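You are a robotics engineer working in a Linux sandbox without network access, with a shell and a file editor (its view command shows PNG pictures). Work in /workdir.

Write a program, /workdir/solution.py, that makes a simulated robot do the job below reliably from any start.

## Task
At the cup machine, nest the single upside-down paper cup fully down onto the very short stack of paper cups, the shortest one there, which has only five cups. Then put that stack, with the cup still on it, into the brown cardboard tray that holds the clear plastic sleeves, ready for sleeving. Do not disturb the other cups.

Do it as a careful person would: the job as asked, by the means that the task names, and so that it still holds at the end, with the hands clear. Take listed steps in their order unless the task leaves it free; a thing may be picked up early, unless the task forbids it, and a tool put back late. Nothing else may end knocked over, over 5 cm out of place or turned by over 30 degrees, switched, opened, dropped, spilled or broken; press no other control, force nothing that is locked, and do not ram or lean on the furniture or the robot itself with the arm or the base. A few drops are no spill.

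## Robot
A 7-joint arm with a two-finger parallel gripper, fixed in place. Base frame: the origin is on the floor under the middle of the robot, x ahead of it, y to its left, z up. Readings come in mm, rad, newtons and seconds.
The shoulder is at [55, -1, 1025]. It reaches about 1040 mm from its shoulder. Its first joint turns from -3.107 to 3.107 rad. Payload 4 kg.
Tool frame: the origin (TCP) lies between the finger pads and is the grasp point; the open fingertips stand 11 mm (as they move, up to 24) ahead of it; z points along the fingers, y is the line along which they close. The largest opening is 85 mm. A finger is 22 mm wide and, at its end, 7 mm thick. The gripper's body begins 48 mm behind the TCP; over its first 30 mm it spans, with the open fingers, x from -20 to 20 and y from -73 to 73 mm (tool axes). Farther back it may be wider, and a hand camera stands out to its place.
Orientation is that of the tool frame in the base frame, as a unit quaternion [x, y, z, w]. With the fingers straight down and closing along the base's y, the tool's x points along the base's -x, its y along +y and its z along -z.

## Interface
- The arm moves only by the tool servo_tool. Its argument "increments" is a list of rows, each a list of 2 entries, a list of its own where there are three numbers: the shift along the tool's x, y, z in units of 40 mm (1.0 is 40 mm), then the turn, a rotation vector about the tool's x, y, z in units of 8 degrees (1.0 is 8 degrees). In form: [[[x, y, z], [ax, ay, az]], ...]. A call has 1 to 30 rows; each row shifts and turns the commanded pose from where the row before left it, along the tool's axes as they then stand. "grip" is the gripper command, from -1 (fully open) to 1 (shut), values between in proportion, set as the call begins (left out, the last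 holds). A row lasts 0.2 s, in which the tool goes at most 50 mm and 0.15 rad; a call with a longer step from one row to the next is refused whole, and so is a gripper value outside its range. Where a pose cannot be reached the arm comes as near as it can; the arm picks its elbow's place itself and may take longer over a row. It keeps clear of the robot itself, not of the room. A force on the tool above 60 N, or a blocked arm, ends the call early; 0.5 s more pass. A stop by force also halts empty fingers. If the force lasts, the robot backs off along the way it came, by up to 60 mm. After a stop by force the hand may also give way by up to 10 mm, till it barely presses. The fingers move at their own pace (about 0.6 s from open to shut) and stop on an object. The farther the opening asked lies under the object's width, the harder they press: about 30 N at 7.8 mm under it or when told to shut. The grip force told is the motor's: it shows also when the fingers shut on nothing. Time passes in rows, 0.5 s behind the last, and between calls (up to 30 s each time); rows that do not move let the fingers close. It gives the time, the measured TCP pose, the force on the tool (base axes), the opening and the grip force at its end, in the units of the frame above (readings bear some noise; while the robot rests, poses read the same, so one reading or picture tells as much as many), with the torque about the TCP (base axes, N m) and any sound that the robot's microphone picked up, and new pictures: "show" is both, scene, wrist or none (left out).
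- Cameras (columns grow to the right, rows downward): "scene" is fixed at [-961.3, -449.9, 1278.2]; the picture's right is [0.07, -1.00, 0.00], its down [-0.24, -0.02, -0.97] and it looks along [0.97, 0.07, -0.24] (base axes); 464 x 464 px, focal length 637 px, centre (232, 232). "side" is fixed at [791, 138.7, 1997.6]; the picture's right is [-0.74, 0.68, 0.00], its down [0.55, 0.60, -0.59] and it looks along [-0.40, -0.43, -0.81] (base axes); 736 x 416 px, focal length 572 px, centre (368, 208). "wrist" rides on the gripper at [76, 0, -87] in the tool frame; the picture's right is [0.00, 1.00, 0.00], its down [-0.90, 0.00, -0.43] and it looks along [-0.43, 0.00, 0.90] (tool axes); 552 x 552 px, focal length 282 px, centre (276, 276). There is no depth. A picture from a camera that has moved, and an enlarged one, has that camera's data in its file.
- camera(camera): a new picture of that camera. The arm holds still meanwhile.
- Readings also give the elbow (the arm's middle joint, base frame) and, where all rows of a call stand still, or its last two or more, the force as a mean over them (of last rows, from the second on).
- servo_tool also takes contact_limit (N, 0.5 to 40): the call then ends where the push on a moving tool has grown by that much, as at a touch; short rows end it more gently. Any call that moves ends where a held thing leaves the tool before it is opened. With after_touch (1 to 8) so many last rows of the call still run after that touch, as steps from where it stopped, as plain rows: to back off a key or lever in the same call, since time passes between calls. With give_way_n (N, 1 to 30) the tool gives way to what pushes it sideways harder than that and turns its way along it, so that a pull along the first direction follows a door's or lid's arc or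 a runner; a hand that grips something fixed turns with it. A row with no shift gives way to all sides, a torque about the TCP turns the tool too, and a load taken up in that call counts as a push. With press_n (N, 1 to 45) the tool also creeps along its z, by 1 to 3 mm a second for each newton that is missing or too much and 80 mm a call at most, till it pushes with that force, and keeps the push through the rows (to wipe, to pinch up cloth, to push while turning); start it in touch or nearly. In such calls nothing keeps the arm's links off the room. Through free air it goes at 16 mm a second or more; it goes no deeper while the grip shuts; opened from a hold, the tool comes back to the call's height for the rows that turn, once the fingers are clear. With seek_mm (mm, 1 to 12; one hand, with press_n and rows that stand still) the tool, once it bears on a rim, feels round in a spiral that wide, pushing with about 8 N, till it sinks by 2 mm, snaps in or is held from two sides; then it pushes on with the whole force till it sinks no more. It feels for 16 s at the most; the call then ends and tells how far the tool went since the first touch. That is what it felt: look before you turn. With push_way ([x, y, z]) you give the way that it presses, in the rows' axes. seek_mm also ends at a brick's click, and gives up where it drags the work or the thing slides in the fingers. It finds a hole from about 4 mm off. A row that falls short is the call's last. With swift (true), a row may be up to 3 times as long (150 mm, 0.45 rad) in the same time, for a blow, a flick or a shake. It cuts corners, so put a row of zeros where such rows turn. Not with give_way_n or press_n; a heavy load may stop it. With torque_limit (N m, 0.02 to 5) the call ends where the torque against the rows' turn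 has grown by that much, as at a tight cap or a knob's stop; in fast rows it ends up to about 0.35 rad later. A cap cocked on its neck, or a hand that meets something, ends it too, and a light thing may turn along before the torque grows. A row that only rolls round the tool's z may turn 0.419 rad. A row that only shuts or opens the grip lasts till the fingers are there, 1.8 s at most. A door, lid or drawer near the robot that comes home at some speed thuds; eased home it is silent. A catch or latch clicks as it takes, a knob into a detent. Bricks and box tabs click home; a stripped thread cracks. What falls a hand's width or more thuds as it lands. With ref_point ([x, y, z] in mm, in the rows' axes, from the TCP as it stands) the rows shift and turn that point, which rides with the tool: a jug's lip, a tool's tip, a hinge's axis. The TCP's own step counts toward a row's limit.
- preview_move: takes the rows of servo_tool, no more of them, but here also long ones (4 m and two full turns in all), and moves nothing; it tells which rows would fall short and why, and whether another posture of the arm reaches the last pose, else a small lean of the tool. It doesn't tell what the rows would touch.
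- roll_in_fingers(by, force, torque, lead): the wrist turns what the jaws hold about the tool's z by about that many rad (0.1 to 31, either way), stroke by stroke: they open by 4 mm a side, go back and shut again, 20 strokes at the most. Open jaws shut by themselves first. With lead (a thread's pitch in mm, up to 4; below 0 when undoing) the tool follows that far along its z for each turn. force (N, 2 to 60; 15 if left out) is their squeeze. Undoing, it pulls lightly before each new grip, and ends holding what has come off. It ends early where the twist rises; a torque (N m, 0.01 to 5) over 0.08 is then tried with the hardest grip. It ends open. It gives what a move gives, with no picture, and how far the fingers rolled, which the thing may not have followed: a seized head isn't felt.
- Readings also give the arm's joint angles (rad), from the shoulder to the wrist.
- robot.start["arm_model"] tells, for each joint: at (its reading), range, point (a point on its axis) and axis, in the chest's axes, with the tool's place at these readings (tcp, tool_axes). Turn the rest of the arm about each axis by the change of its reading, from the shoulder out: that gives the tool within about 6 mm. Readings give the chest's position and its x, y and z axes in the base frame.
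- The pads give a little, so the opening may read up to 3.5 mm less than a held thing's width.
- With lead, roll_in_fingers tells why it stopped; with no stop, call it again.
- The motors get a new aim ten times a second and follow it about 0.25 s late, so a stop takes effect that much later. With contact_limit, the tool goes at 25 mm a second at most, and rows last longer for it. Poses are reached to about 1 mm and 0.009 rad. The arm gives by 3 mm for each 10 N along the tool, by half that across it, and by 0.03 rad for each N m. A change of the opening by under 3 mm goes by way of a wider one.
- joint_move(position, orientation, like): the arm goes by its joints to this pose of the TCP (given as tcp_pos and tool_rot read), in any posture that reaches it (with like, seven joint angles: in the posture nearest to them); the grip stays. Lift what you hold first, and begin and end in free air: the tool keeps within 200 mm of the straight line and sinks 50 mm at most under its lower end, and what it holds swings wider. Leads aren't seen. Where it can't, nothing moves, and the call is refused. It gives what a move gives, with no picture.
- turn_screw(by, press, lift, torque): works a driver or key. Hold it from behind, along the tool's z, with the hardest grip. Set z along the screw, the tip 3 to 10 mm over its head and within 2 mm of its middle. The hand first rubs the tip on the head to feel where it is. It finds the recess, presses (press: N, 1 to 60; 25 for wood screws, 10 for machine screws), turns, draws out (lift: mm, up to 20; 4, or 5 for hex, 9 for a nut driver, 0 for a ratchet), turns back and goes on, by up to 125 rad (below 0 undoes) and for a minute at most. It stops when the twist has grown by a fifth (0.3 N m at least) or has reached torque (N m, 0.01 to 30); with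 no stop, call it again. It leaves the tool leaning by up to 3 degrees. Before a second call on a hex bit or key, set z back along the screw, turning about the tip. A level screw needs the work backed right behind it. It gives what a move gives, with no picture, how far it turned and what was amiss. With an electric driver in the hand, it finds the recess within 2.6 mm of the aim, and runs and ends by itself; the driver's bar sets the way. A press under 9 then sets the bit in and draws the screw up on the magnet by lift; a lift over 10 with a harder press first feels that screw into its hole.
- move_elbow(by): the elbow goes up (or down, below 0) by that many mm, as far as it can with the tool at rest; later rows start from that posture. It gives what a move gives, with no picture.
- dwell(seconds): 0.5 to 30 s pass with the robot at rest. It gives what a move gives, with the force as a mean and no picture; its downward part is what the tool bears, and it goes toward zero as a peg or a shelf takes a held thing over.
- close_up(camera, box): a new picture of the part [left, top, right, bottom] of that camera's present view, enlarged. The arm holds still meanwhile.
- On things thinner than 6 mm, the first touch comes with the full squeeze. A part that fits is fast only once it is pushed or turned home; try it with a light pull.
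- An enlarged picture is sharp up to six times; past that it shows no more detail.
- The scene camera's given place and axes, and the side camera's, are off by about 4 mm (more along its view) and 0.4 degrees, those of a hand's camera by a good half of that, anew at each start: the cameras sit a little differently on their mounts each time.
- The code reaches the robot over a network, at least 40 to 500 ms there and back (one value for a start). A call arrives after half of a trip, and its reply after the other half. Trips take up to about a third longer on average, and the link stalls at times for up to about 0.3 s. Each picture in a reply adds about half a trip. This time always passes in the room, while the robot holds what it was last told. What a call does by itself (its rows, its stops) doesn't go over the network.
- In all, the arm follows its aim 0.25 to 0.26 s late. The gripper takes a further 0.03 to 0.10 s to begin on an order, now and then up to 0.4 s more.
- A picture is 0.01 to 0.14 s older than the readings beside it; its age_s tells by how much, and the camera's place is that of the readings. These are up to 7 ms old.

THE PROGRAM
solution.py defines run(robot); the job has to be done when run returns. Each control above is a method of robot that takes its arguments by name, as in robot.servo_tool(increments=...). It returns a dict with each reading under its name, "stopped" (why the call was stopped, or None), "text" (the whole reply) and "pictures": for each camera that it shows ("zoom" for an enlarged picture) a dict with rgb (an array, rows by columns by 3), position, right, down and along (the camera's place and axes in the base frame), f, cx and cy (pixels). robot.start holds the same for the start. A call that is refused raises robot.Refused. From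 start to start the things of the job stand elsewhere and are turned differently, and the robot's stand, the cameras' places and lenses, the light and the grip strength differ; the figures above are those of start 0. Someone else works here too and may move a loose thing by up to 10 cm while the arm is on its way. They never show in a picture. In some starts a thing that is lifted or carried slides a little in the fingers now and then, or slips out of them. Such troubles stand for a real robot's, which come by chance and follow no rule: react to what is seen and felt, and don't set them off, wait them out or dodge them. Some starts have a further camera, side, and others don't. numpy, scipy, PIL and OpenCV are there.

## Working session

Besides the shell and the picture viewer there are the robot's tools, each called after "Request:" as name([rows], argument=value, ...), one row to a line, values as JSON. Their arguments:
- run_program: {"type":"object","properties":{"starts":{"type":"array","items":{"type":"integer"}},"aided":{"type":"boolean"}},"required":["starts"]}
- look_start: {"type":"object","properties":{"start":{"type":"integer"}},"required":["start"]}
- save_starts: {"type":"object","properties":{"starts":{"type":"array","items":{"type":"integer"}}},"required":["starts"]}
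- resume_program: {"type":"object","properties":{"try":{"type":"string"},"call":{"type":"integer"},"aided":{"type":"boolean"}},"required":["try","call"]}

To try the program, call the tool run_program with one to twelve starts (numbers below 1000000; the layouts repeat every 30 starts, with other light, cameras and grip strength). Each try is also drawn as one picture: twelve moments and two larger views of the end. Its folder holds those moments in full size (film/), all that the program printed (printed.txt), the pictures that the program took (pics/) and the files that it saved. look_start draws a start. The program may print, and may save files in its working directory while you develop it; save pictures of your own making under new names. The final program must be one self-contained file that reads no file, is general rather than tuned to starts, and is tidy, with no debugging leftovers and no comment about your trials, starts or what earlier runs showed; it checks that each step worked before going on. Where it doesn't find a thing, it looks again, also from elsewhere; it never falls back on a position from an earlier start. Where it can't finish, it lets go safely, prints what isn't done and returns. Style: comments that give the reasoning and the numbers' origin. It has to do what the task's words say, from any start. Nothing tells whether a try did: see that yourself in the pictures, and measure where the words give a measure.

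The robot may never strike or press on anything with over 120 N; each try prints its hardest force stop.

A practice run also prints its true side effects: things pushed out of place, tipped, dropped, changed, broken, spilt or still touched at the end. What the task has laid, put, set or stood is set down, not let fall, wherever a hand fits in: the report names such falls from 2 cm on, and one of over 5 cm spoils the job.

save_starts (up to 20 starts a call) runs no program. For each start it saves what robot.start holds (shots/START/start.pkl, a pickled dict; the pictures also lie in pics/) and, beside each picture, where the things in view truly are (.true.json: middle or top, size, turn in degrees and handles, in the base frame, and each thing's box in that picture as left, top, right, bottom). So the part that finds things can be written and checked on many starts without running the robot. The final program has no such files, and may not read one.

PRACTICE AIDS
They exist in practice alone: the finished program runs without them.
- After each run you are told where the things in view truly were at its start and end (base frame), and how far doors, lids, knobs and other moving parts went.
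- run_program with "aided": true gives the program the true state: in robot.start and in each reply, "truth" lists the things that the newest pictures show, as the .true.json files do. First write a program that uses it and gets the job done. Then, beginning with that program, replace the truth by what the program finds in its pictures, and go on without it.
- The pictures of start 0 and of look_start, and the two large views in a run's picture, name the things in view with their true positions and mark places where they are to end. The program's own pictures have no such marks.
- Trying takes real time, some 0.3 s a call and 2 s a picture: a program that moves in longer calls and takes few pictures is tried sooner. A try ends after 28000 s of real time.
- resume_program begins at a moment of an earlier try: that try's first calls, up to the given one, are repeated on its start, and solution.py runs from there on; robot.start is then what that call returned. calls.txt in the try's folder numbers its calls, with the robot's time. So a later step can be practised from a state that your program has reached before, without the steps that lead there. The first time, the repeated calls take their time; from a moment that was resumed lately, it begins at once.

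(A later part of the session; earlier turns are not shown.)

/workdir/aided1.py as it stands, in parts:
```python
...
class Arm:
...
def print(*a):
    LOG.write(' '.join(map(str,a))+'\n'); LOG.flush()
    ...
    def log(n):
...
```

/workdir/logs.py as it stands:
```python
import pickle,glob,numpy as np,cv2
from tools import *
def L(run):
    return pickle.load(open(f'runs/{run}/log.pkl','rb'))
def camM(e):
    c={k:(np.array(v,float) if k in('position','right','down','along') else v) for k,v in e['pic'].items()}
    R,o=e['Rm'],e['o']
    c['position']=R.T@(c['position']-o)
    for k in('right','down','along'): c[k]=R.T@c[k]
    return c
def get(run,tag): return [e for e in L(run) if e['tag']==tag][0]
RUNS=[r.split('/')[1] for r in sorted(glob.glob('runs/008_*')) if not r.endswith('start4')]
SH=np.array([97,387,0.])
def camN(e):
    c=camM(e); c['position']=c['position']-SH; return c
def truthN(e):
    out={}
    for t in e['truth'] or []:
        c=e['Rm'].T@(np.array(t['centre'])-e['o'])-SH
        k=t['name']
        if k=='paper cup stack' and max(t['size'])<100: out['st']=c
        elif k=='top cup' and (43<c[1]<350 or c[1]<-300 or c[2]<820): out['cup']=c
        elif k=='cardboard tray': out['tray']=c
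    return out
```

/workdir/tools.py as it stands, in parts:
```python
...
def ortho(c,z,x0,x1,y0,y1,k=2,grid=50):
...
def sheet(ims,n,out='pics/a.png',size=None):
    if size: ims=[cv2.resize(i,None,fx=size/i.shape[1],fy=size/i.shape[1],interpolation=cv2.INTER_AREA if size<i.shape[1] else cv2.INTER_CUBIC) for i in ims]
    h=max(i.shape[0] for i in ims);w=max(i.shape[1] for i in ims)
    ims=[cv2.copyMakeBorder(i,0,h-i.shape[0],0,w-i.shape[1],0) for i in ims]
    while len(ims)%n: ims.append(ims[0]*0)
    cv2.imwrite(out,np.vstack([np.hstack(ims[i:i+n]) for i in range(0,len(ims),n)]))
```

View /workdir/pics/a.png

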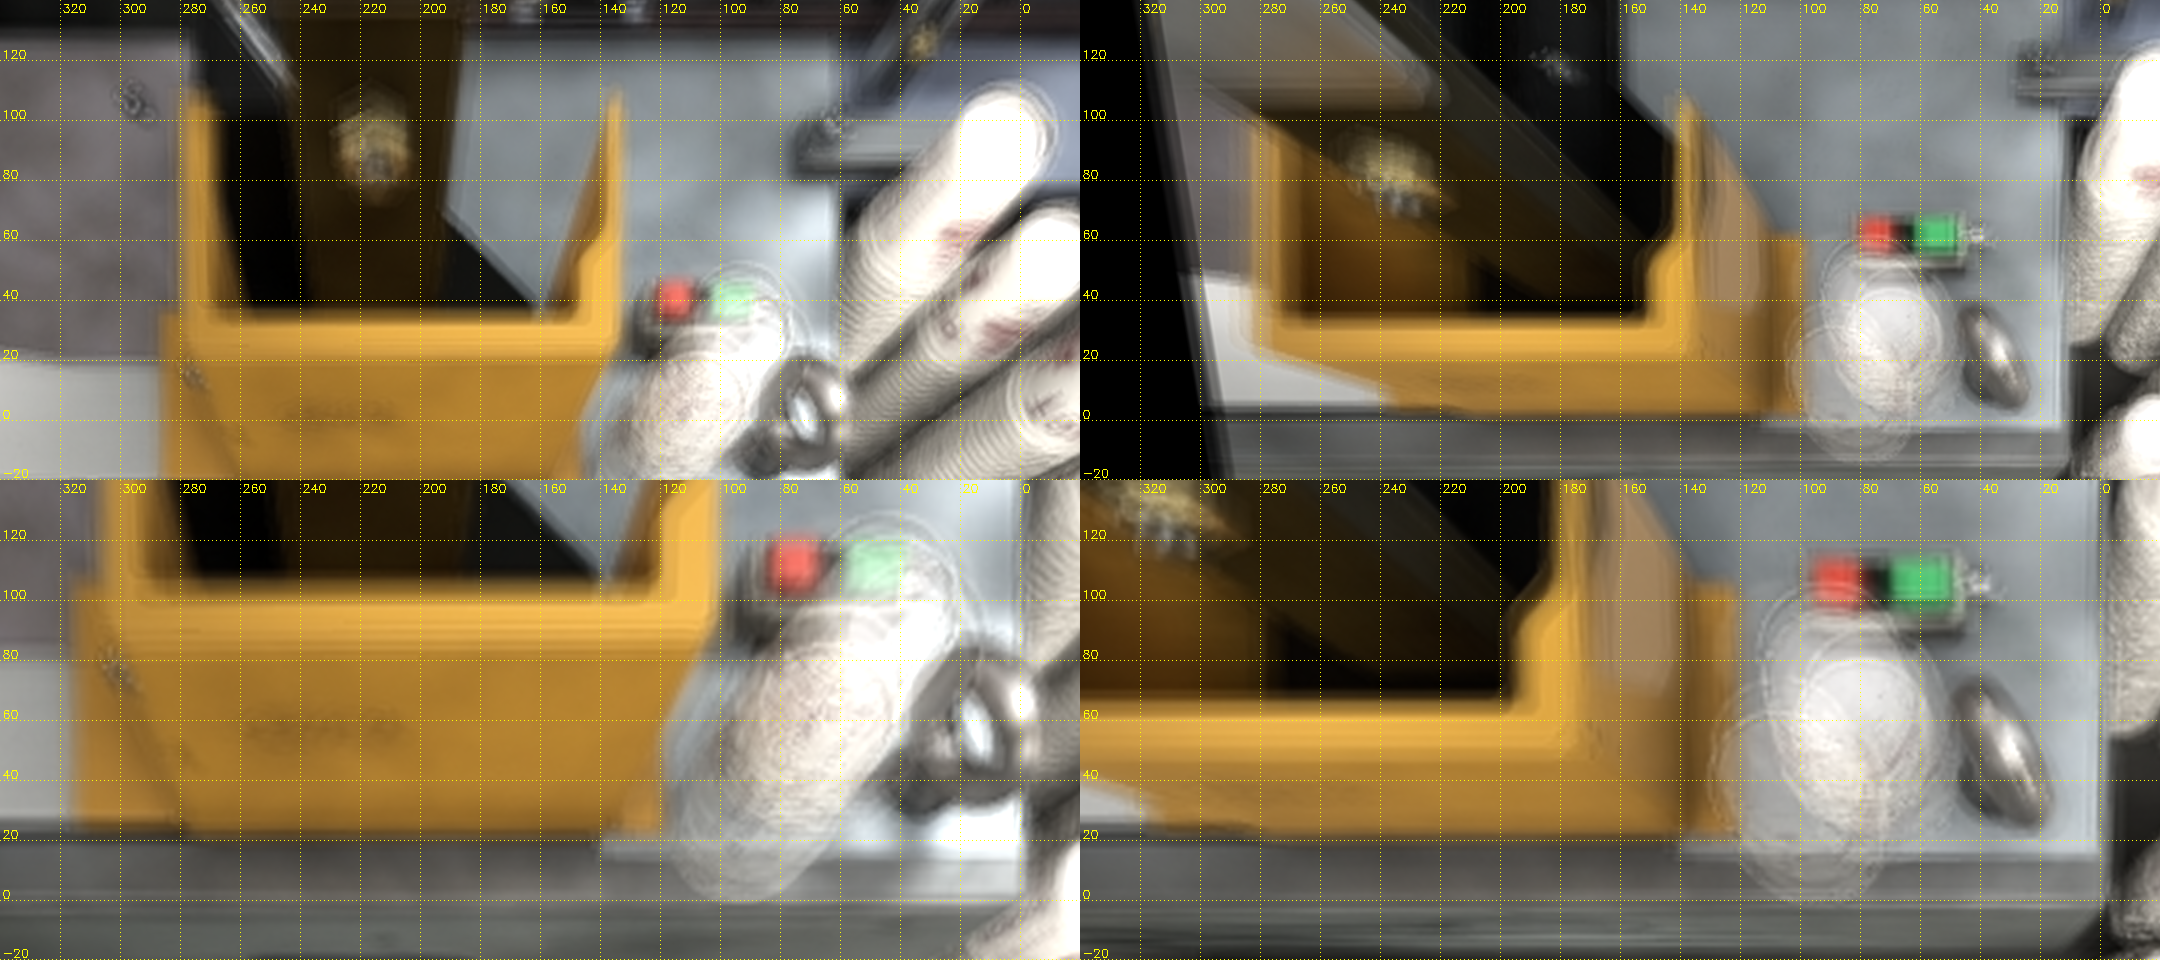

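```bash
cd /workdir
cat > vis.py <<'E'
import itertools
import cv2
import numpy as np
from scipy import ndimage

UP = np.array([0.0, 0.0, 1.0])


def turn_z(degrees):
    c, s = np.cos(np.radians(degrees)), np.sin(np.radians(degrees))
    return np.array([[c, -s, 0], [s, c, 0], [0, 0, 1.0]])


def unit(v):
    return v / np.maximum(np.linalg.norm(v, axis=-1, keepdims=True), 1e-9)


def grid(*axes):
    return np.stack(np.meshgrid(*axes, indexing="ij"), -1).reshape(-1, len(axes)).astype(float)


def climb(score, start, steps, halvings=4):
    offsets = np.array(list(itertools.product((0, -1, 1), repeat=len(start))))
    best, steps = np.array(start, float), np.array(steps, float)
    for _ in range(halvings + 1):
        for _ in range(10):
            tries = best + offsets * steps
            values = score(tries)
            best = tries[values.argmax()]
            if values.argmax() == 0:
                break
        steps = steps / 2
    return best, values.max()


class View:
    def __init__(self, picture, rot=np.eye(3), origin=np.zeros(3)):
        self.rgb = np.asarray(picture["rgb"], np.float32)
        self.eye = rot.T @ (np.array(picture["position"], float) - origin)
        self.axes = np.array([picture[k] for k in ("right", "down", "along")], float) @ rot
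        self.f = picture["f"]
        self.centre = np.array([picture["cx"], picture["cy"]]) - 0.5
        self.grey = self.rgb.mean(2)

    def project(self, points):
        p = (points - self.eye) @ self.axes.T
        return self.centre + self.f * p[..., :2] / np.maximum(p[..., 2:], 1e-3)

    def sample(self, image, points):
        uv = self.project(points)
        return ndimage.map_coordinates(image, [uv[..., 1], uv[..., 0]], order=1)

    def on_plane(self, pixel, z):
        ray = np.append((np.array(pixel) - self.centre) / self.f, 1) @ self.axes
        return self.eye + ray * (z - self.eye[2]) / ray[2]


def edge_points(edges, count=12):
    points = np.vstack([np.linspace(a, b, count) for a, b, _ in edges])
    inward = np.repeat([(*n, 0) for _, _, n in edges], count, 0)
    return points, inward


def placed(points, poses):
    c, s = np.cos(np.radians(poses[:, 2:3])), np.sin(np.radians(poses[:, 2:3]))
    x, y, z = points.T
    return np.stack([poses[:, :1] + c * x - s * y, poses[:, 1:2] + s * x + c * y, 0 * c + z], -1)


GUARD_EDGES = [
    ((34.5, 152, 1040), (34.5, 208, 1040), (-1, 0)),
    ((34.5, 210, 1040), (34.5, 264, 1040), (-1, 0)),
    ((21, 140, 935), (21, 275, 935), (1, 0)),
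    ((36, 279.5, 1040), (100, 279.5, 1040), (0, -1)),
    ((40, 268.5, 1040), (100, 268.5, 1040), (0, 1)),
    ((24, 135, 1040), (60, 135, 1040), (0, 1)),
    ((38, 148.5, 1040), (52, 148.5, 1040), (0, -1)),
]
GUARD_MIDDLE = np.array([45.0, 207.0, 1000.0])


def find_guard(view, yaw=None):
    hue, sat, val = cv2.split(cv2.cvtColor(cv2.GaussianBlur(view.rgb, (0, 0), 0.8), cv2.COLOR_RGB2HSV))
    paint = (hue > 26) & (hue < 54) & (sat > 0.55) & (val > 50)
    count, labels, stats, middles = cv2.connectedComponentsWithStats(paint.astype(np.uint8))
    points, inward = edge_points(GUARD_EDGES)
    points = points - GUARD_MIDDLE * (1, 1, 0)
    best = None, 0
    for i in range(1, count):
        if stats[i, cv2.CC_STAT_AREA] < 800:
            continue
        yellow = view.rgb[..., 0] - view.rgb[..., 2]
        yellow = np.clip(yellow / np.percentile(yellow[labels == i], 60), 0, 1)

        def contrast(gap):
            image = cv2.GaussianBlur(yellow, (0, 0), 0.35 * gap)
            return lambda poses: (view.sample(image, placed(points + gap * inward, poses))
                                  - view.sample(image, placed(points - gap * inward, poses))).mean(1)

        x, y, _ = view.on_plane(middles[i], GUARD_MIDDLE[2])
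        facing = np.degrees(np.arctan2(y, x))
        near = np.arange(-48, 49, 6)
        poses = grid(x + near, y + near, facing + np.arange(-60, 61, 6))
        pose, value = climb(contrast(5), poses[contrast(5)(poses).argmax()], (3, 3, 3), 1)
        if value > best[1]:
            best = climb(contrast(2), pose, (1, 1, 0.5), 2)[0], value
    if best[0] is None: return None
    rot = turn_z(best[0][2])
    return rot, np.append(best[0][:2], 0) - rot @ (GUARD_MIDDLE * (1, 1, 0)), best[1]
E
cat > t_guard.py <<'E'
from logs import *
from vis import *
import time
for r in RUNS:
    s=''
    for t in ['v1','v2','v3','v4']:
        e=get(r,t); t0=time.time(); g=find_guard(View(e['pic']))
        if g is None: s+=' | None'.ljust(34); continue
        R,o,v=g
        # error at the stack's place
        P=np.array([40,85,0.]); err=e['Rm'].T@(R@P+o-e['o'])-SH-P
        dy=np.degrees(np.arctan2(*(e['Rm'].T@R)[[1,0],0]))
        s+=f' | {v:.2f} {err[0]:6.1f} {err[1]:6.1f} {dy:6.1f} {time.time()-t0:.1f}s'
    print(r.ljust(12),s)
E
python t_guard.py
```

```text
008_start12   | 0.44    3.0    2.2   -0.2 0.6s | 0.79    3.7    0.0    0.5 0.3s | 0.23 -356.6 -321.9  -94.0 0.3s | 0.64    2.9    4.0    0.6 0.1s
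008_start13   | 0.41    1.5   -0.6    0.1 0.3s | 0.76    0.6   -1.2    0.0 0.3s | 0.23 -399.9 -350.4  -89.7 0.3s | 0.66    1.5    0.8    0.7 0.1s
008_start15   | 0.53   -3.7    0.7    0.1 0.5s | 0.77   -4.4   -0.7   -0.9 0.3s | 0.26 -308.6 -380.0  -60.6 0.3s | 0.67   -1.8   -3.7   -0.3 0.3s
008_start16   | 0.62   -4.2   -6.2    0.1 0.4s | 0.76   -4.4   -5.0   -0.2 0.3s | 0.25 -315.5 -490.1    3.4 0.3s | 0.65   -4.2   -5.4    0.1 0.3s
008_start17   | 0.63    0.2    1.3    0.1 0.4s | 0.80   -0.1   -0.1    0.1 0.3s | 0.31 -185.2 -479.3   10.5 0.3s | 0.68    0.3    0.8    0.7 0.1s
008_start18   | 0.65    2.3    6.4    0.7 0.3s | 0.80    2.1    3.4    0.4 0.2s | 0.30 -177.7 -479.9   15.4 0.3s | 0.69    1.1    7.2    0.8 0.1s
008_start2    | 0.60    2.0    0.3   -0.2 0.5s | 0.80    1.7   -2.7    0.3 0.3s | 0.24 -397.5 -345.2  -90.9 0.3s | 0.65    1.2   -0.1    0.0 0.1s
008_start20   | 0.33    2.5   -2.2    2.1 0.3s | 0.77   -3.0   -2.2   -0.5 0.3s | 0.24 -357.6 -323.0  -93.7 0.3s | 0.65   -1.2   -2.3    0.0 0.1s
008_start5    | 0.57   -3.4   -2.8    0.2 0.5s | 0.74   -4.4   -1.5   -0.5 0.3s | 0.22 -349.9 -323.0  -93.0 0.3s | 0.65   -2.9   -3.2    0.1 0.1s
008_start6    | 0.49   -3.1    0.3    0.7 0.3s | 0.79   -4.2    1.6   -0.1 0.2s | 0.19    0.5  -27.6   36.7 0.2s | 0.69   -3.5    1.1    0.5 0.2s
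008_start8    | 0.44   -0.4   -0.9   -0.1 0.2s | 0.79   -1.5    0.1    0.3 0.2s | 0.18   -1.8  -27.2   32.4 0.1s | 0.69   -1.9    2.1    0.5 0.1s
```

```bash
cd /workdir
python -c "
from logs import *
ims=[]
for z,t in [(935,'up'),(940,'slide'),(967,'up'),(985,'up')]:
    A=np.mean([ortho(camN(get(r,t)),z,-20,130,-10,170,k=4,grid=10).astype(float) for r in RUNS if r[-2:] in ('12','13','17','t8','t2')],0)
    ims.append(np.clip(A*1.3,0,255).astype(np.uint8))
sheet(ims,2)
"
```

```text
(no output)
```

View /workdir/pics/a.png

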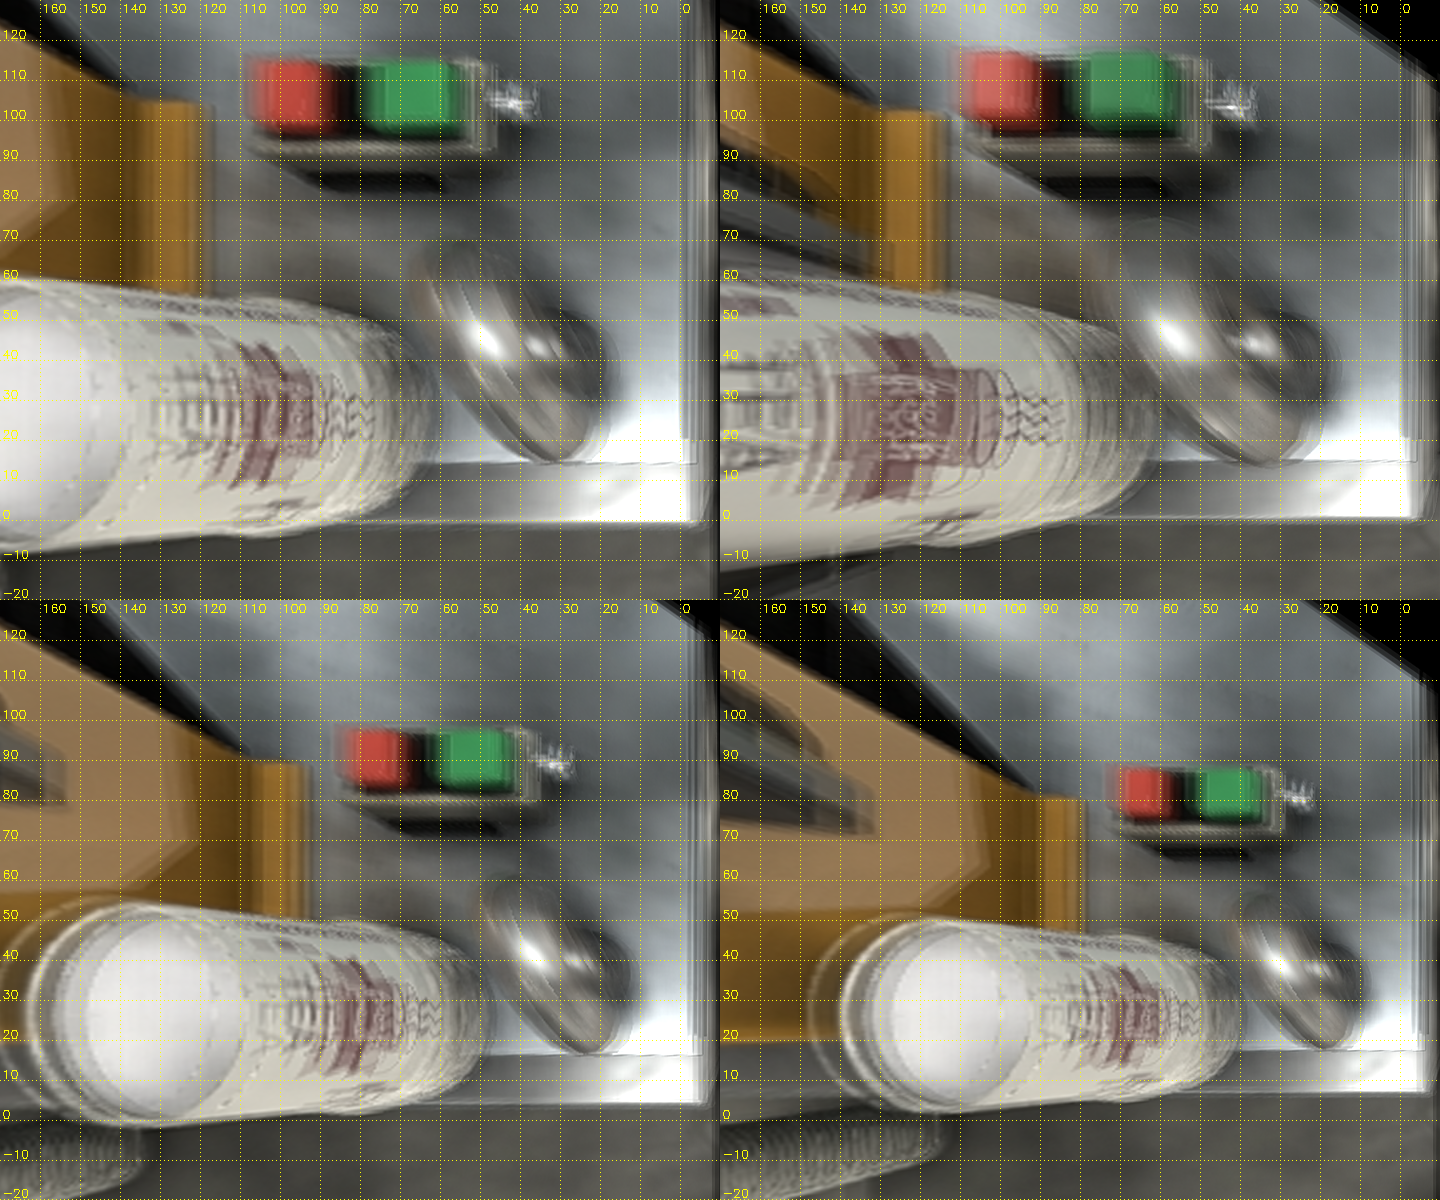

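```bash
cd /workdir && python -c "
from logs import *
ims=[]
for r in ['008_start2','008_start13','008_start18']:
    for t,box in [('overcup',(226,95,326,215)),('overcup2',(216,176,336,320)),('near',(100,140,350,400)),('up',(200,150,350,330))]:
        im=get(r,t)['pic']['rgb'][box[1]:box[3],box[0]:box[2],::-1]
        k=560/im.shape[0]
        ims.append(cv2.resize(im,None,fx=k,fy=k,interpolation=cv2.INTER_CUBIC))
sheet(ims,4)
"
```

```text
(no output)
```

View /workdir/pics/a.png

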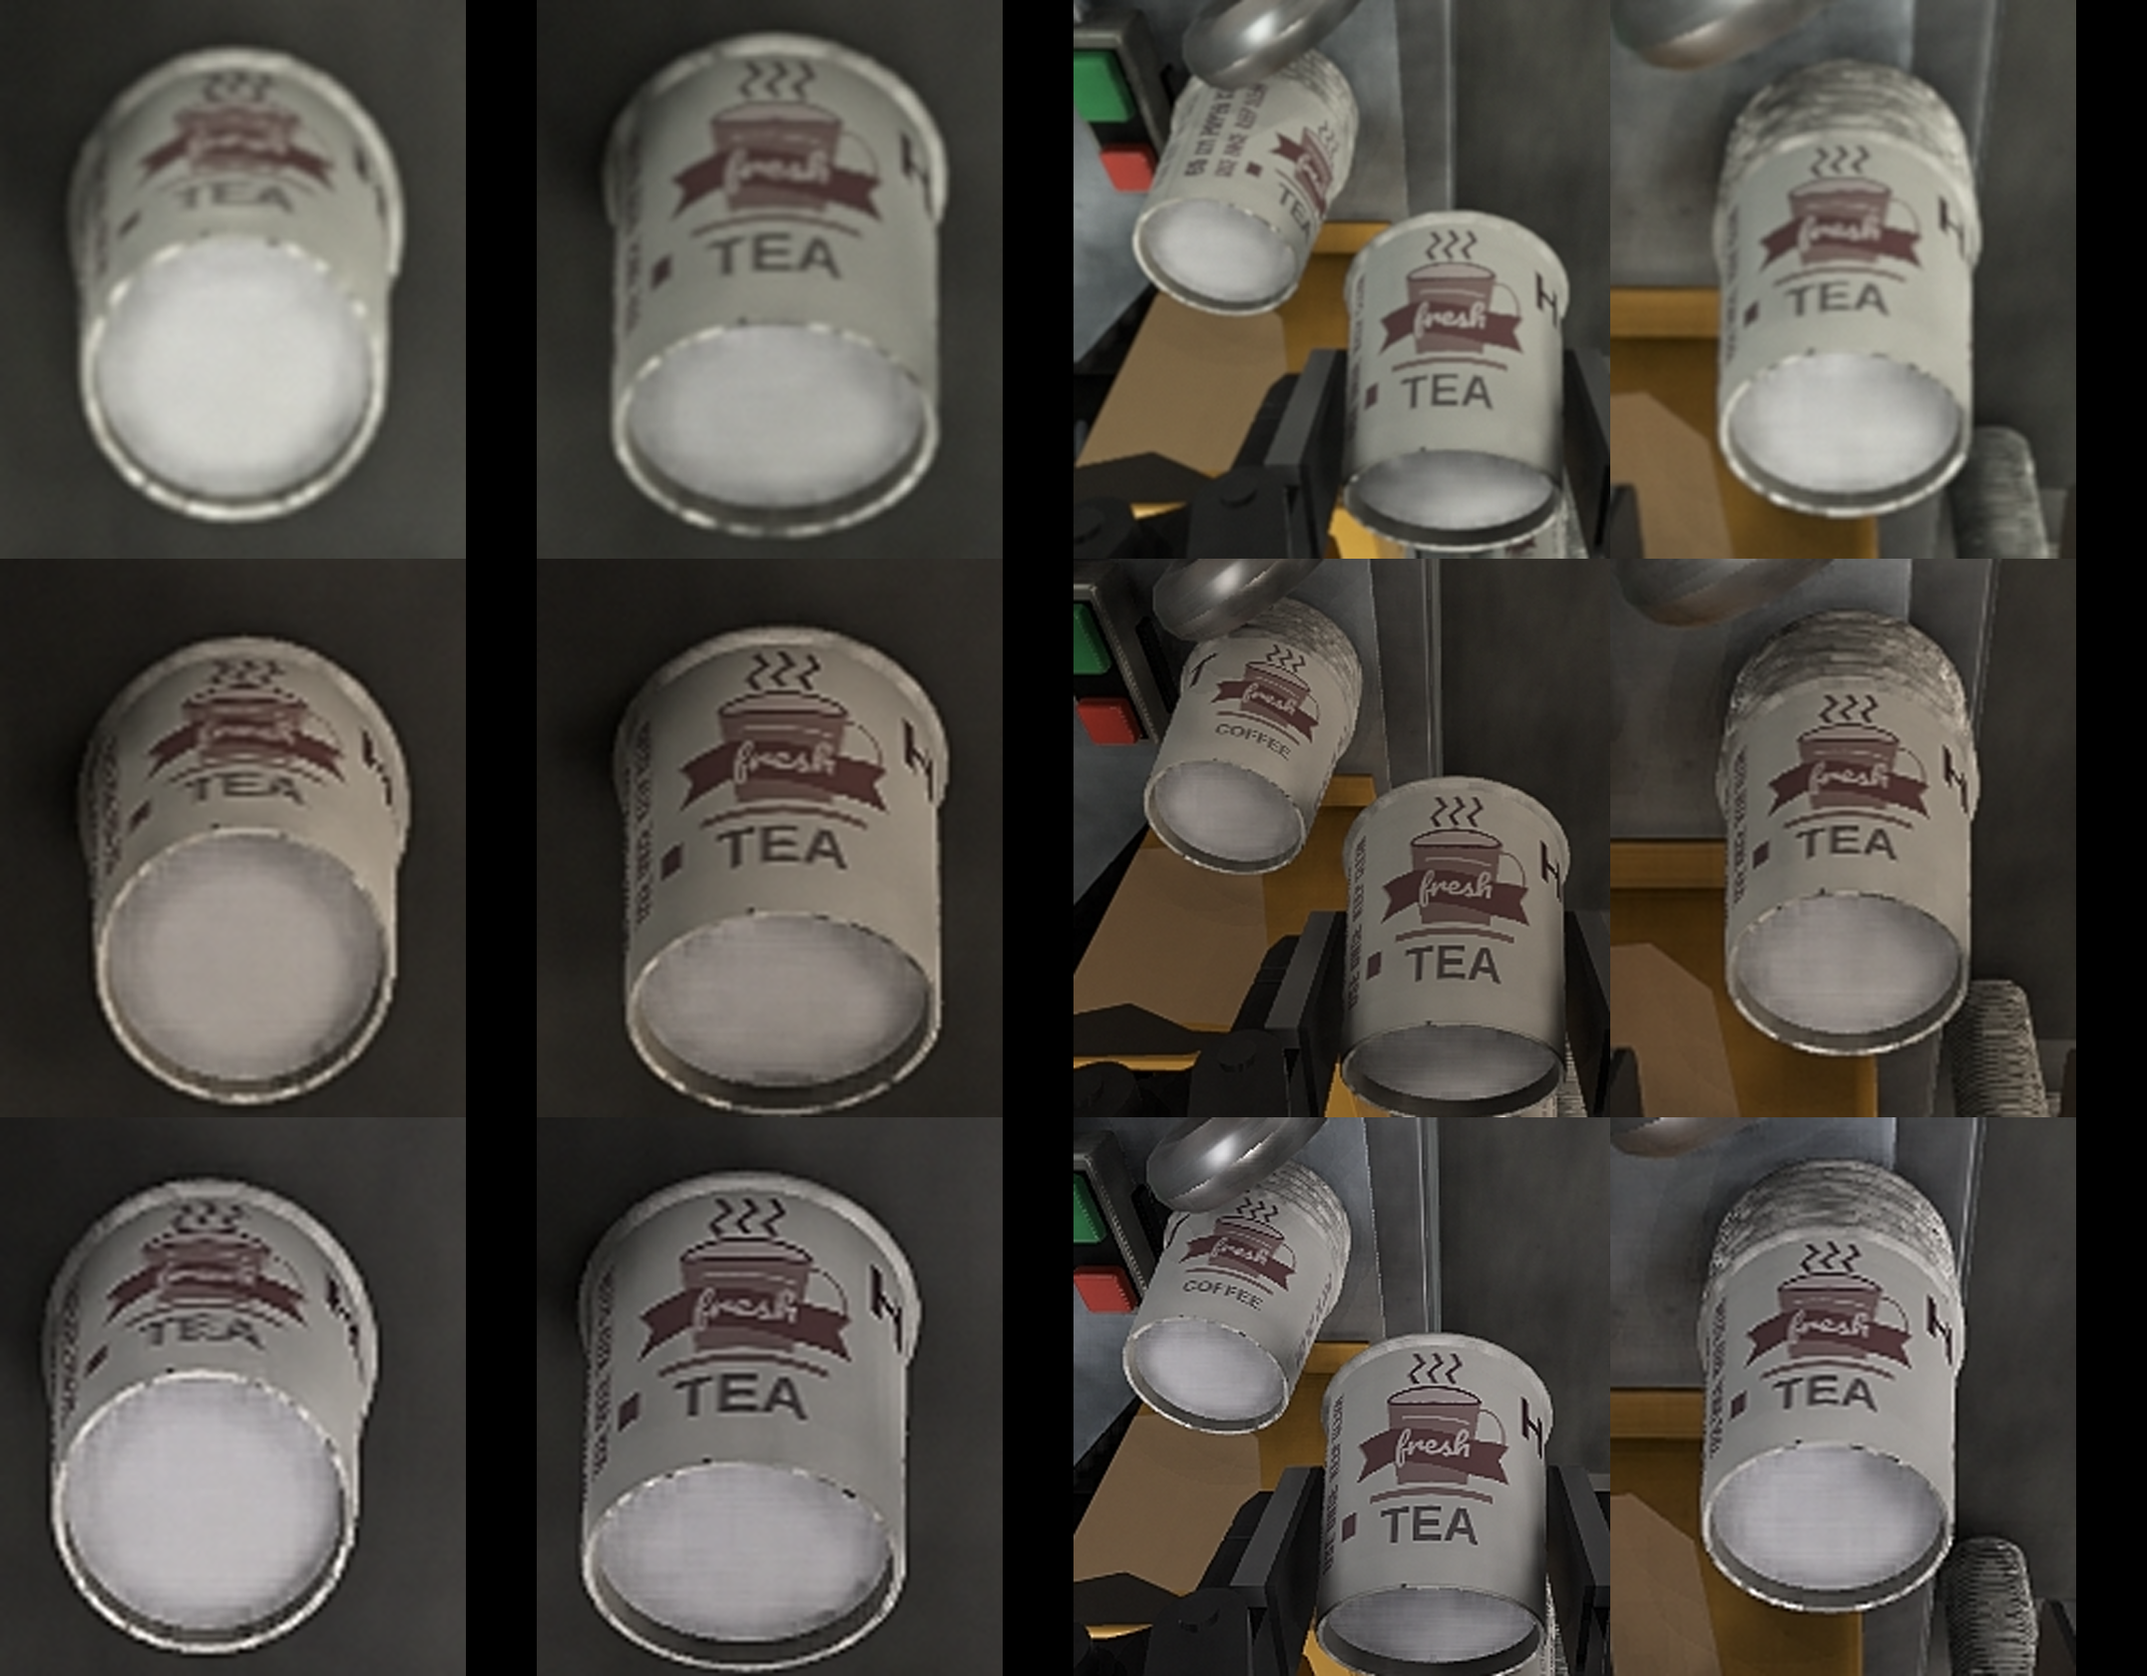

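```bash
cd /workdir && cat >> vis.py <<'E'


D = dict(rtop=19.2, rdisc=18.3, recess=3.5, rwall=23.0, rrim=24.6, zrim=1.5)
CUP_HEIGHT = 50.0


def slopes(view, blur):
    white = cv2.GaussianBlur(np.log(view.rgb.min(2) + 20), (0, 0), blur)
    down, right = np.gradient(white)
    return ((right + 1j * down) * blur).astype(np.complex64)


def outline(feet, axes, height, eye):
    """points, tangents, weights"""
    to_eye = (eye - feet)[:, None]
    axes = axes[:, None]
    above = (to_eye * axes).sum(-1, keepdims=True)
    near = unit(to_eye - above * axes)
    side = np.cross(axes, near)
    off_axis = (to_eye * near).sum(-1, keepdims=True)
    skirt = height - CUP_HEIGHT
    taper = (D['rwall'] - D['rtop']) / (CUP_HEIGHT - 4)
    graze = np.arccos(np.clip((D['rtop'] + taper * (height - above)) / np.maximum(off_axis, 1), -1, 1))
    parts = []

    def arc(radius, z, middle, half, count, weight):
        angle = middle + half * np.linspace(-1, 1, count)[:, None]
        out = np.cos(angle) * near + np.sin(angle) * side
        parts.append((feet[:, None] + z * axes + radius * out, out, np.cross(axes, out), weight))

    def line(r0, z0, r1, z1, angle, count, weight):
        out = np.cos(angle) * near + np.sin(angle) * side
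        t = np.linspace(0, 1, count)[:, None]
        run = (z1 - z0) * axes + (r1 - r0) * out
        parts.append((feet[:, None] + z0 * axes + r0 * out + t * run, out + 0 * t, unit(run) + 0 * t, weight))

    sees_top = above > height
    arc(D['rtop'], height, np.pi * sees_top, 1.5, 14, 1)
    arc(D['rdisc'], height - D['recess'], np.pi, 1.3, 14, sees_top)
    arc(D['rrim'], D['zrim'], np.pi * (above < 0), 1.5, 14, 1)
    for sign in (1, -1):
        line(D['rwall'] - 4 * taper, skirt + 8, D['rtop'] + 3 * taper, height - 3, sign * graze, 8, graze < 2.6)
    return parts


def match(view, slope, feet, axes, height, soft=0.05, detail=False):
    total, count, det = 0, 0, []
    for k, (points, out, tangent, weight) in enumerate(outline(feet, axes, height, view.eye)):
        uv = view.project(points)
        along = (view.project(points + tangent) - uv) @ (1, 1j)
        outward = (view.project(points + out) - uv) @ (1, 1j)
        normal = 1j * along / np.maximum(abs(along), 1e-9)
        normal = normal * np.sign((normal.conj() * outward).real)
        g = ndimage.map_coordinates(slope, [uv[..., 1], uv[..., 0]], order=1)
        fall = -(g * normal.conj()).real
        if k >= 2: fall = np.maximum(fall, -0.5 * fall)
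        s = np.maximum(fall, 0) ** 2 / (abs(g) + 1e-6) / (abs(g) + soft)
        w = np.broadcast_to(weight, points.shape)[..., 0]
        total, count = total + (s * w).sum(1), count + w.sum(1)
        det.append((uv, s, w))
    return det if detail else total / count
E
cat > t_dims.py <<'E'
from logs import *
import vis
from vis import *
obs=[]
for r in RUNS:
    for t,k,h in [('overcup','cup',50),('overcup2','cup',50),('near','st',71),('up','cup',75)]:
        e=get(r,t); v=View(camN(e)); T=truthN(e); c=T[k].copy(); c[2]=750 if h==50 else 935
        obs.append([r,t,v,slopes(v,2.5),slopes(v,1.0),c,h,c])
def sc(v,sl,h): return lambda P:match(v,sl,P,np.tile(UP,(len(P),1)),h)
for o in obs:
    r,t,v,s2,s1,c,h,_=o
    P=c+grid(np.arange(-10,11,2),np.arange(-10,11,2),[-6,0,6])
    p,_=climb(sc(v,s2,h),P[sc(v,s2,h)(P).argmax()],(1,1,2),1); o[7]=climb(sc(v,s1,h),p,(.5,.5,1),2)[0]
for it in range(3):
    for k in D:
        best=None
        v0=D[k]
        for d in (0,-.6,-.3,.3,.6):
            D[k]=v0+d
            S=np.mean([climb(sc(o[2],o[4],o[6]),o[7],(.3,.3,.6),0)[1] for o in obs if o[6]==50])
            if best is None or S>best[0]: best=S,D[k]
        D[k]=best[1]
        for o in obs: o[7]=climb(sc(o[2],o[4],o[6]),o[7],(.3,.3,.6),1)[0]
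    print(D,best[0],np.mean([o[7]-o[5] for o in obs if o[6]==50],0))
for i in range(0,len(obs),4): print(obs[i][0].ljust(12),' | '.join(f"{np.array2string((o[7]-o[5]),precision=1,suppress_small=True,formatter={'float':lambda x:'%5.1f'%x})} {sc(o[2],o[4],o[6])(o[7][None])[0]:.2f}" for o in obs[i:i+4]))
def draw(v,sl,p,ax,h,k=4,R=90):
    det=match(v,sl,p[None],ax[None],h,detail=True); u0,v0=(v.project(p+ax*h/2)-R).astype(int); u0=max(u0,0);v0=max(v0,0)
    im=cv2.resize(v.rgb[v0:v0+2*R,u0:u0+2*R,::-1].astype(np.uint8),None,fx=k,fy=k,interpolation=cv2.INTER_CUBIC)
    for uv,s,w in det:
        for (a,b),ss,ww in zip(uv[0],s[0],w[0]):
            if ww: cv2.circle(im,(int((a-u0+.5)*k),int((b-v0+.5)*k)),2,(0,int(255*min(1,ss*1.5)),int(255*(1-ss))),-1)
    return im
sheet([draw(o[2],o[4],o[7],UP,o[6],3) for o in obs[4:8]+obs[24:28]],4)
E
python t_dims.py
```

```text
{'rtop': 18.9, 'rdisc': 17.7, 'recess': 4.1, 'rwall': 23.6, 'rrim': 25.200000000000003, 'zrim': 1.2} 0.7716299840183299 [-0.60340909 -1.14772727  1.875     ]
{'rtop': 18.9, 'rdisc': 17.4, 'recess': 3.8, 'rwall': 23.6, 'rrim': 25.200000000000003, 'zrim': 0.6} 0.774423355579474 [-0.63068182 -0.97045455  1.91590909]
{'rtop': 18.9, 'rdisc': 17.4, 'recess': 3.8, 'rwall': 23.6, 'rrim': 25.200000000000003, 'zrim': 0.6} 0.774830018583318 [-0.63068182 -0.97045455  1.91590909]
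008_start12  [ -0.8  -4.6  -0.3] 0.82 | [ -0.8  -5.1   0.6] 0.83 | [  0.5  -3.1  -0.3] 0.67 | [ -1.1  -4.7   0.6] 0.74
008_start13  [ -0.2  -1.8  -0.3] 0.81 | [ -0.2  -2.1   1.0] 0.82 | [  0.3  -1.6   0.9] 0.71 | [  0.1  -0.8   0.6] 0.75
008_start15  [ -0.6   3.0  -4.4] 0.79 | [ -0.5   3.3  -3.8] 0.81 | [ -0.3   3.0  -3.2] 0.76 | [ -0.8   2.9  -3.0] 0.73
008_start16  [ -3.6   0.4   1.3] 0.81 | [ -3.7  -0.2   2.1] 0.82 | [ -3.6   0.5   2.4] 0.71 | [ -3.7   1.3   1.1] 0.77
008_start17  [ -0.5  -1.9   9.0] 0.59 | [ -0.8  -0.7   1.2] 0.81 | [ -0.8  -0.8   1.1] 0.70 | [ -0.4   0.0   1.3] 0.78
008_start18  [  2.5  -3.3   0.8] 0.83 | [  2.5  -3.3   1.6] 0.83 | [  3.1  -3.0   1.5] 0.70 | [  2.6  -1.9   1.8] 0.79
008_start2   [ -1.5  -3.7   9.2] 0.62 | [ -1.4  -3.0   1.1] 0.79 | [ -1.5  -2.3   0.9] 0.64 | [ -1.1  -1.8   1.0] 0.76
008_start20  [ -1.8  -1.9   9.2] 0.62 | [ -1.3  -0.1   0.6] 0.79 | [ -1.3   0.9  -0.2] 0.70 | [ -1.5   0.0   0.9] 0.71
008_start5   [ -1.9   0.0   7.6] 0.61 | [ -2.0   1.1  -1.5] 0.79 | [ -1.6   1.5  -0.1] 0.66 | [ -1.5   1.8  -1.9] 0.74
008_start6   [  2.3   1.3   0.3] 0.82 | [  1.8   1.0   1.1] 0.82 | [  1.7   1.4   0.7] 0.78 | [  1.4   0.9   0.9] 0.70
008_start8   [ -0.6   0.4   2.4] 0.79 | [ -0.9   0.0   3.5] 0.81 | [ -0.5  -0.0   3.6] 0.74 | [ -0.3  -0.4   3.8] 0.75
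```

View /workdir/pics/a.png

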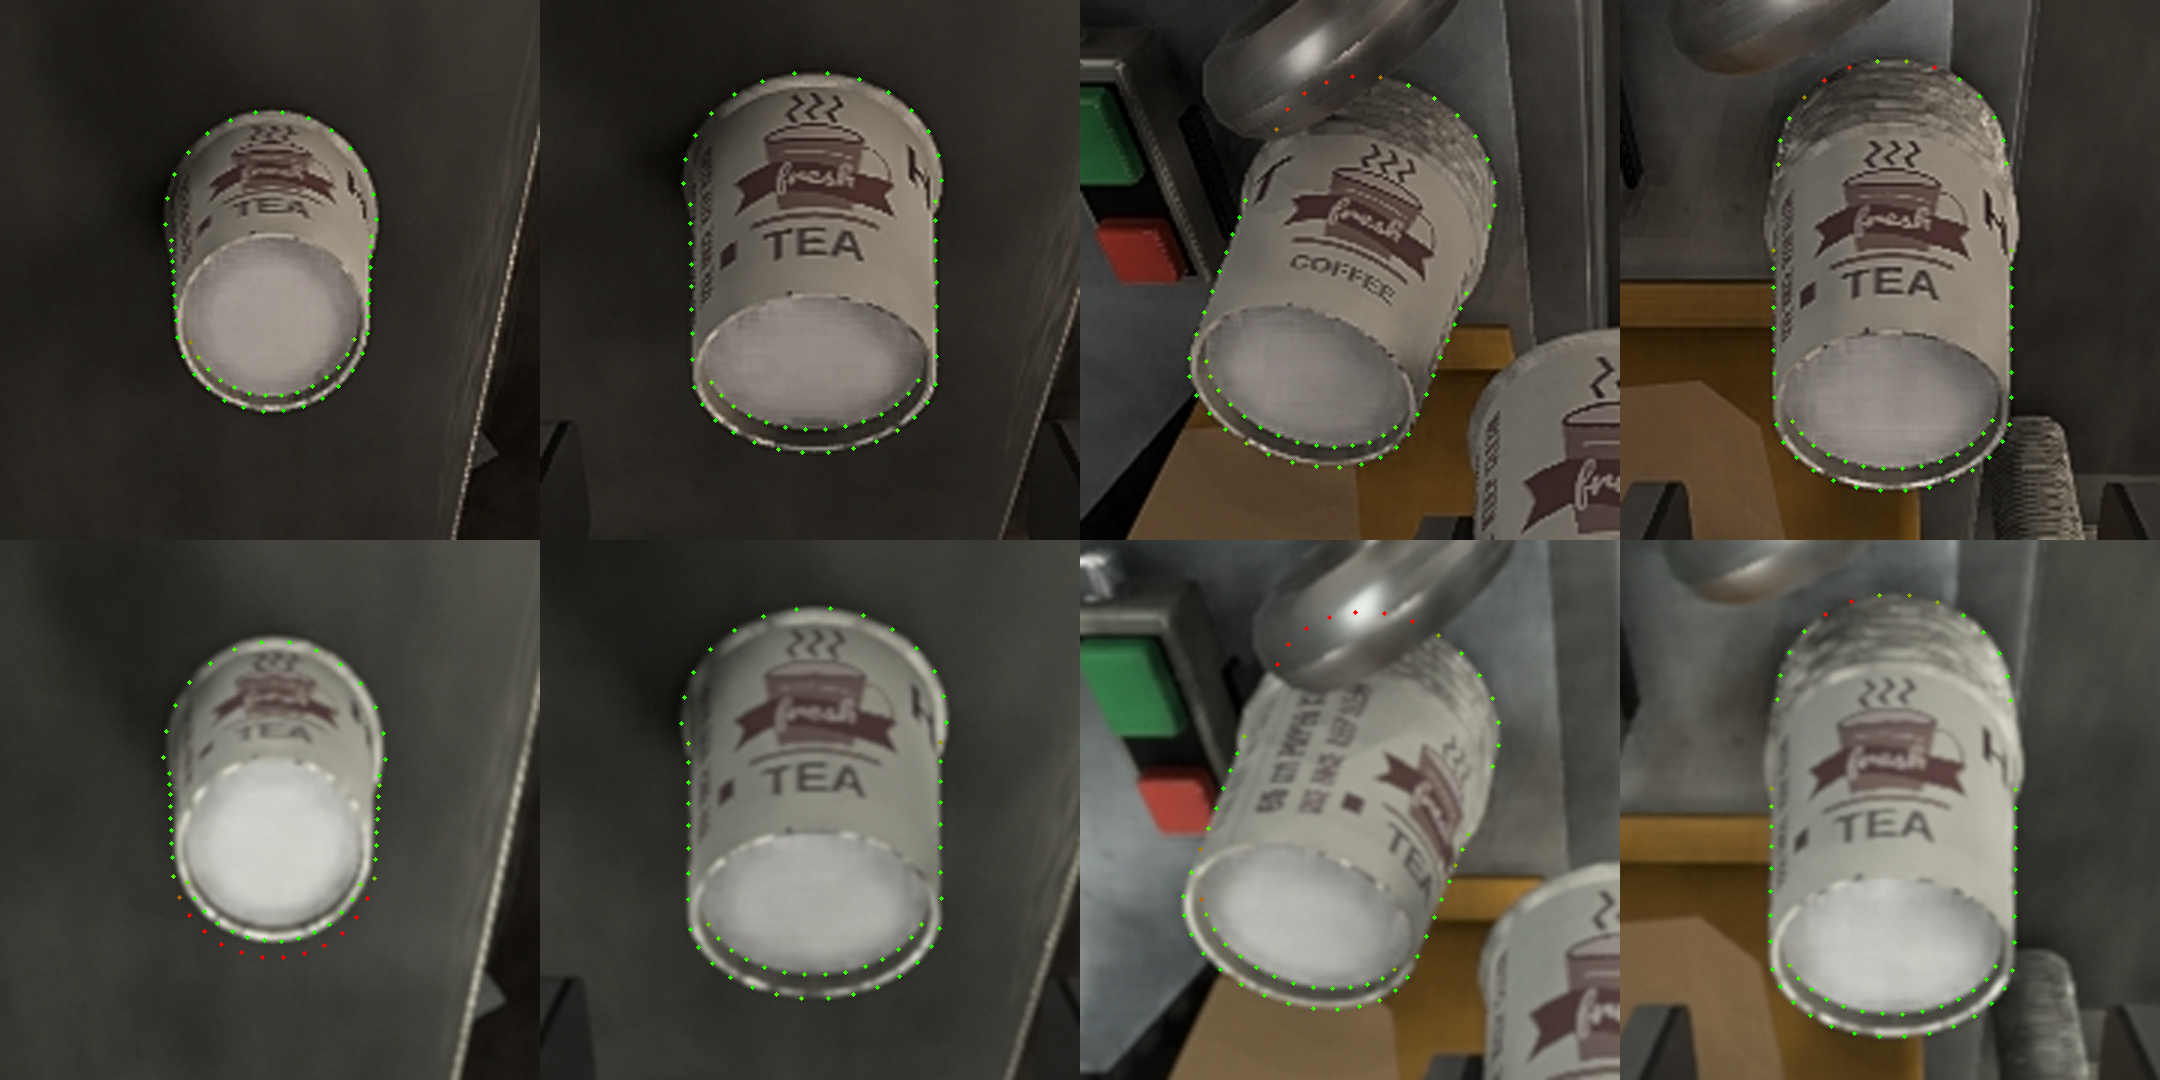

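```bash
cd /workdir
cat >> vis.py <<'E'

D.update(rtop=18.9, rdisc=17.4, recess=3.8, rwall=23.6, rrim=25.2, zrim=0.6)


def cup_tops(views, need=0.25):
    xs, ys, zs = np.arange(-200, 180, 2), np.arange(-330, 460, 2), np.arange(785, 1040, 5)
    dx, dy = np.mgrid[-24:25:2, -24:25:2]
    radius = np.hypot(dx, dy)
    ring = np.exp(-0.5 * ((radius - 18.5) / 1.2) ** 2)
    ring /= ring.sum()
    inner = (radius < 12) / (radius < 12).sum()
    whites = [cv2.GaussianBlur(np.log(view.rgb.min(2) + 20), (0, 0), 0.8) for view in views]
    votes = np.zeros((len(xs), len(ys), len(zs)), np.float32)
    for k, z in enumerate(zs):
        plane = grid(xs, ys, [z]).reshape(len(xs), len(ys), 3)
        each = []
        for view, white in zip(views, whites):
            uv = view.project(plane).astype(np.float32)
            flat = cv2.remap(white, uv, None, cv2.INTER_LINEAR)
            gx, gy = np.gradient(flat)
            size = np.hypot(gx, gy)
            gx, gy, size = (g / (size + 0.05) for g in (gx, gy, size))
            each.append(-cv2.filter2D(gx, -1, ring * dx / 18.5) - cv2.filter2D(gy, -1, ring * dy / 18.5) - cv2.filter2D(size, -1, inner))
        votes[..., k] = np.sort(each, 0)[-3:].mean(0) if len(views) > 3 else np.sort(each, 0)[-2]
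    tops = []
    best = votes.max(2)
    while best.max() > need:
        i, j = np.unravel_index(best.argmax(), best.shape)
        tops.append((xs[i], ys[j], zs[votes[i, j].argmax()], best[i, j]))
        best[np.hypot(xs[:, None] - xs[i], ys - ys[j]) < 36] = 0
    return np.array(tops)
E
cat > t_tops.py <<'E'
from logs import *
from vis import *
import time
ims=[]
for r in ['008_start2','008_start13','008_start18']:
    V=[View(camN(get(r,t))) for t in ('v2','v3','v4')]
    t0=time.time(); T=cup_tops(V,0.15); print(r,time.time()-t0,len(T)); print(' '.join('(%d,%d,%d %.2f)'%tuple(t) for t in T))
    for v in V[1:]:
        im=cv2.resize(v.rgb[:420,:,::-1].astype(np.uint8),None,fx=1.6,fy=1.6)
        for t in T:
            a=np.linspace(0,6.28,20); P=t[:3]+19*np.stack([np.cos(a),np.sin(a),0*a],1)
            cv2.polylines(im,[((v.project(P)+.5)*1.6).astype(np.int32)],True,(0,255,0) if t[3]>0.3 else (0,0,255),1)
        ims.append(im)
sheet(ims,2)
E
python t_tops.py
```

```text
008_start2 8.713940858840942 26
(-142,-68,900 0.60) (-144,-14,895 0.58) (-12,-210,890 0.58) (-94,-98,905 0.57) (-110,154,800 0.57) (-58,-230,885 0.53) (-30,-38,885 0.53) (110,-78,965 0.52) (18,-54,905 0.52) (6,-112,960 0.52) (-42,-90,905 0.50) (140,-36,985 0.48) (54,74,1005 0.48) (132,-162,1030 0.48) (54,-92,1000 0.47) (70,-238,1010 0.47) (94,-124,1015 0.46) (-38,-282,885 0.43) (-128,-170,885 0.40) (24,-260,980 0.37) (-46,-146,935 0.35) (-108,-216,890 0.35) (102,154,990 0.23) (-144,210,890 0.20) (144,14,940 0.16) (134,172,880 0.15)
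008_start13 8.731099843978882 23
(-110,156,800 0.48) (-144,-14,890 0.48) (-12,-208,890 0.48) (-142,-64,900 0.47) (6,-110,960 0.45) (-30,-38,880 0.45) (94,-124,1015 0.44) (114,-80,960 0.44) (-92,-98,900 0.43) (130,-160,1025 0.43) (18,-52,900 0.42) (138,-34,985 0.41) (56,-90,995 0.40) (-40,-88,895 0.39) (-38,-282,880 0.38) (70,-234,1010 0.36) (-60,-228,890 0.36) (44,78,1005 0.35) (-128,-164,885 0.32) (-48,-142,935 0.31) (-108,-214,890 0.27) (22,-256,980 0.23) (102,156,990 0.23)
008_start18 9.040557861328125 24
(-144,-64,895 0.58) (-112,160,805 0.58) (-94,-92,905 0.57) (4,-102,965 0.54) (-146,-8,895 0.54) (-12,-204,890 0.53) (-32,-32,885 0.51) (132,-156,1025 0.50) (54,-86,1000 0.49) (134,-28,990 0.49) (110,-72,965 0.48) (48,80,1005 0.47) (96,-120,1015 0.47) (-48,-138,940 0.47) (18,-48,900 0.47) (-60,-224,885 0.45) (-110,-210,890 0.44) (-38,-276,885 0.43) (70,-230,1010 0.41) (-42,-82,905 0.41) (-130,-166,880 0.40) (24,-252,980 0.30) (108,170,905 0.19) (-122,-262,785 0.18)
```

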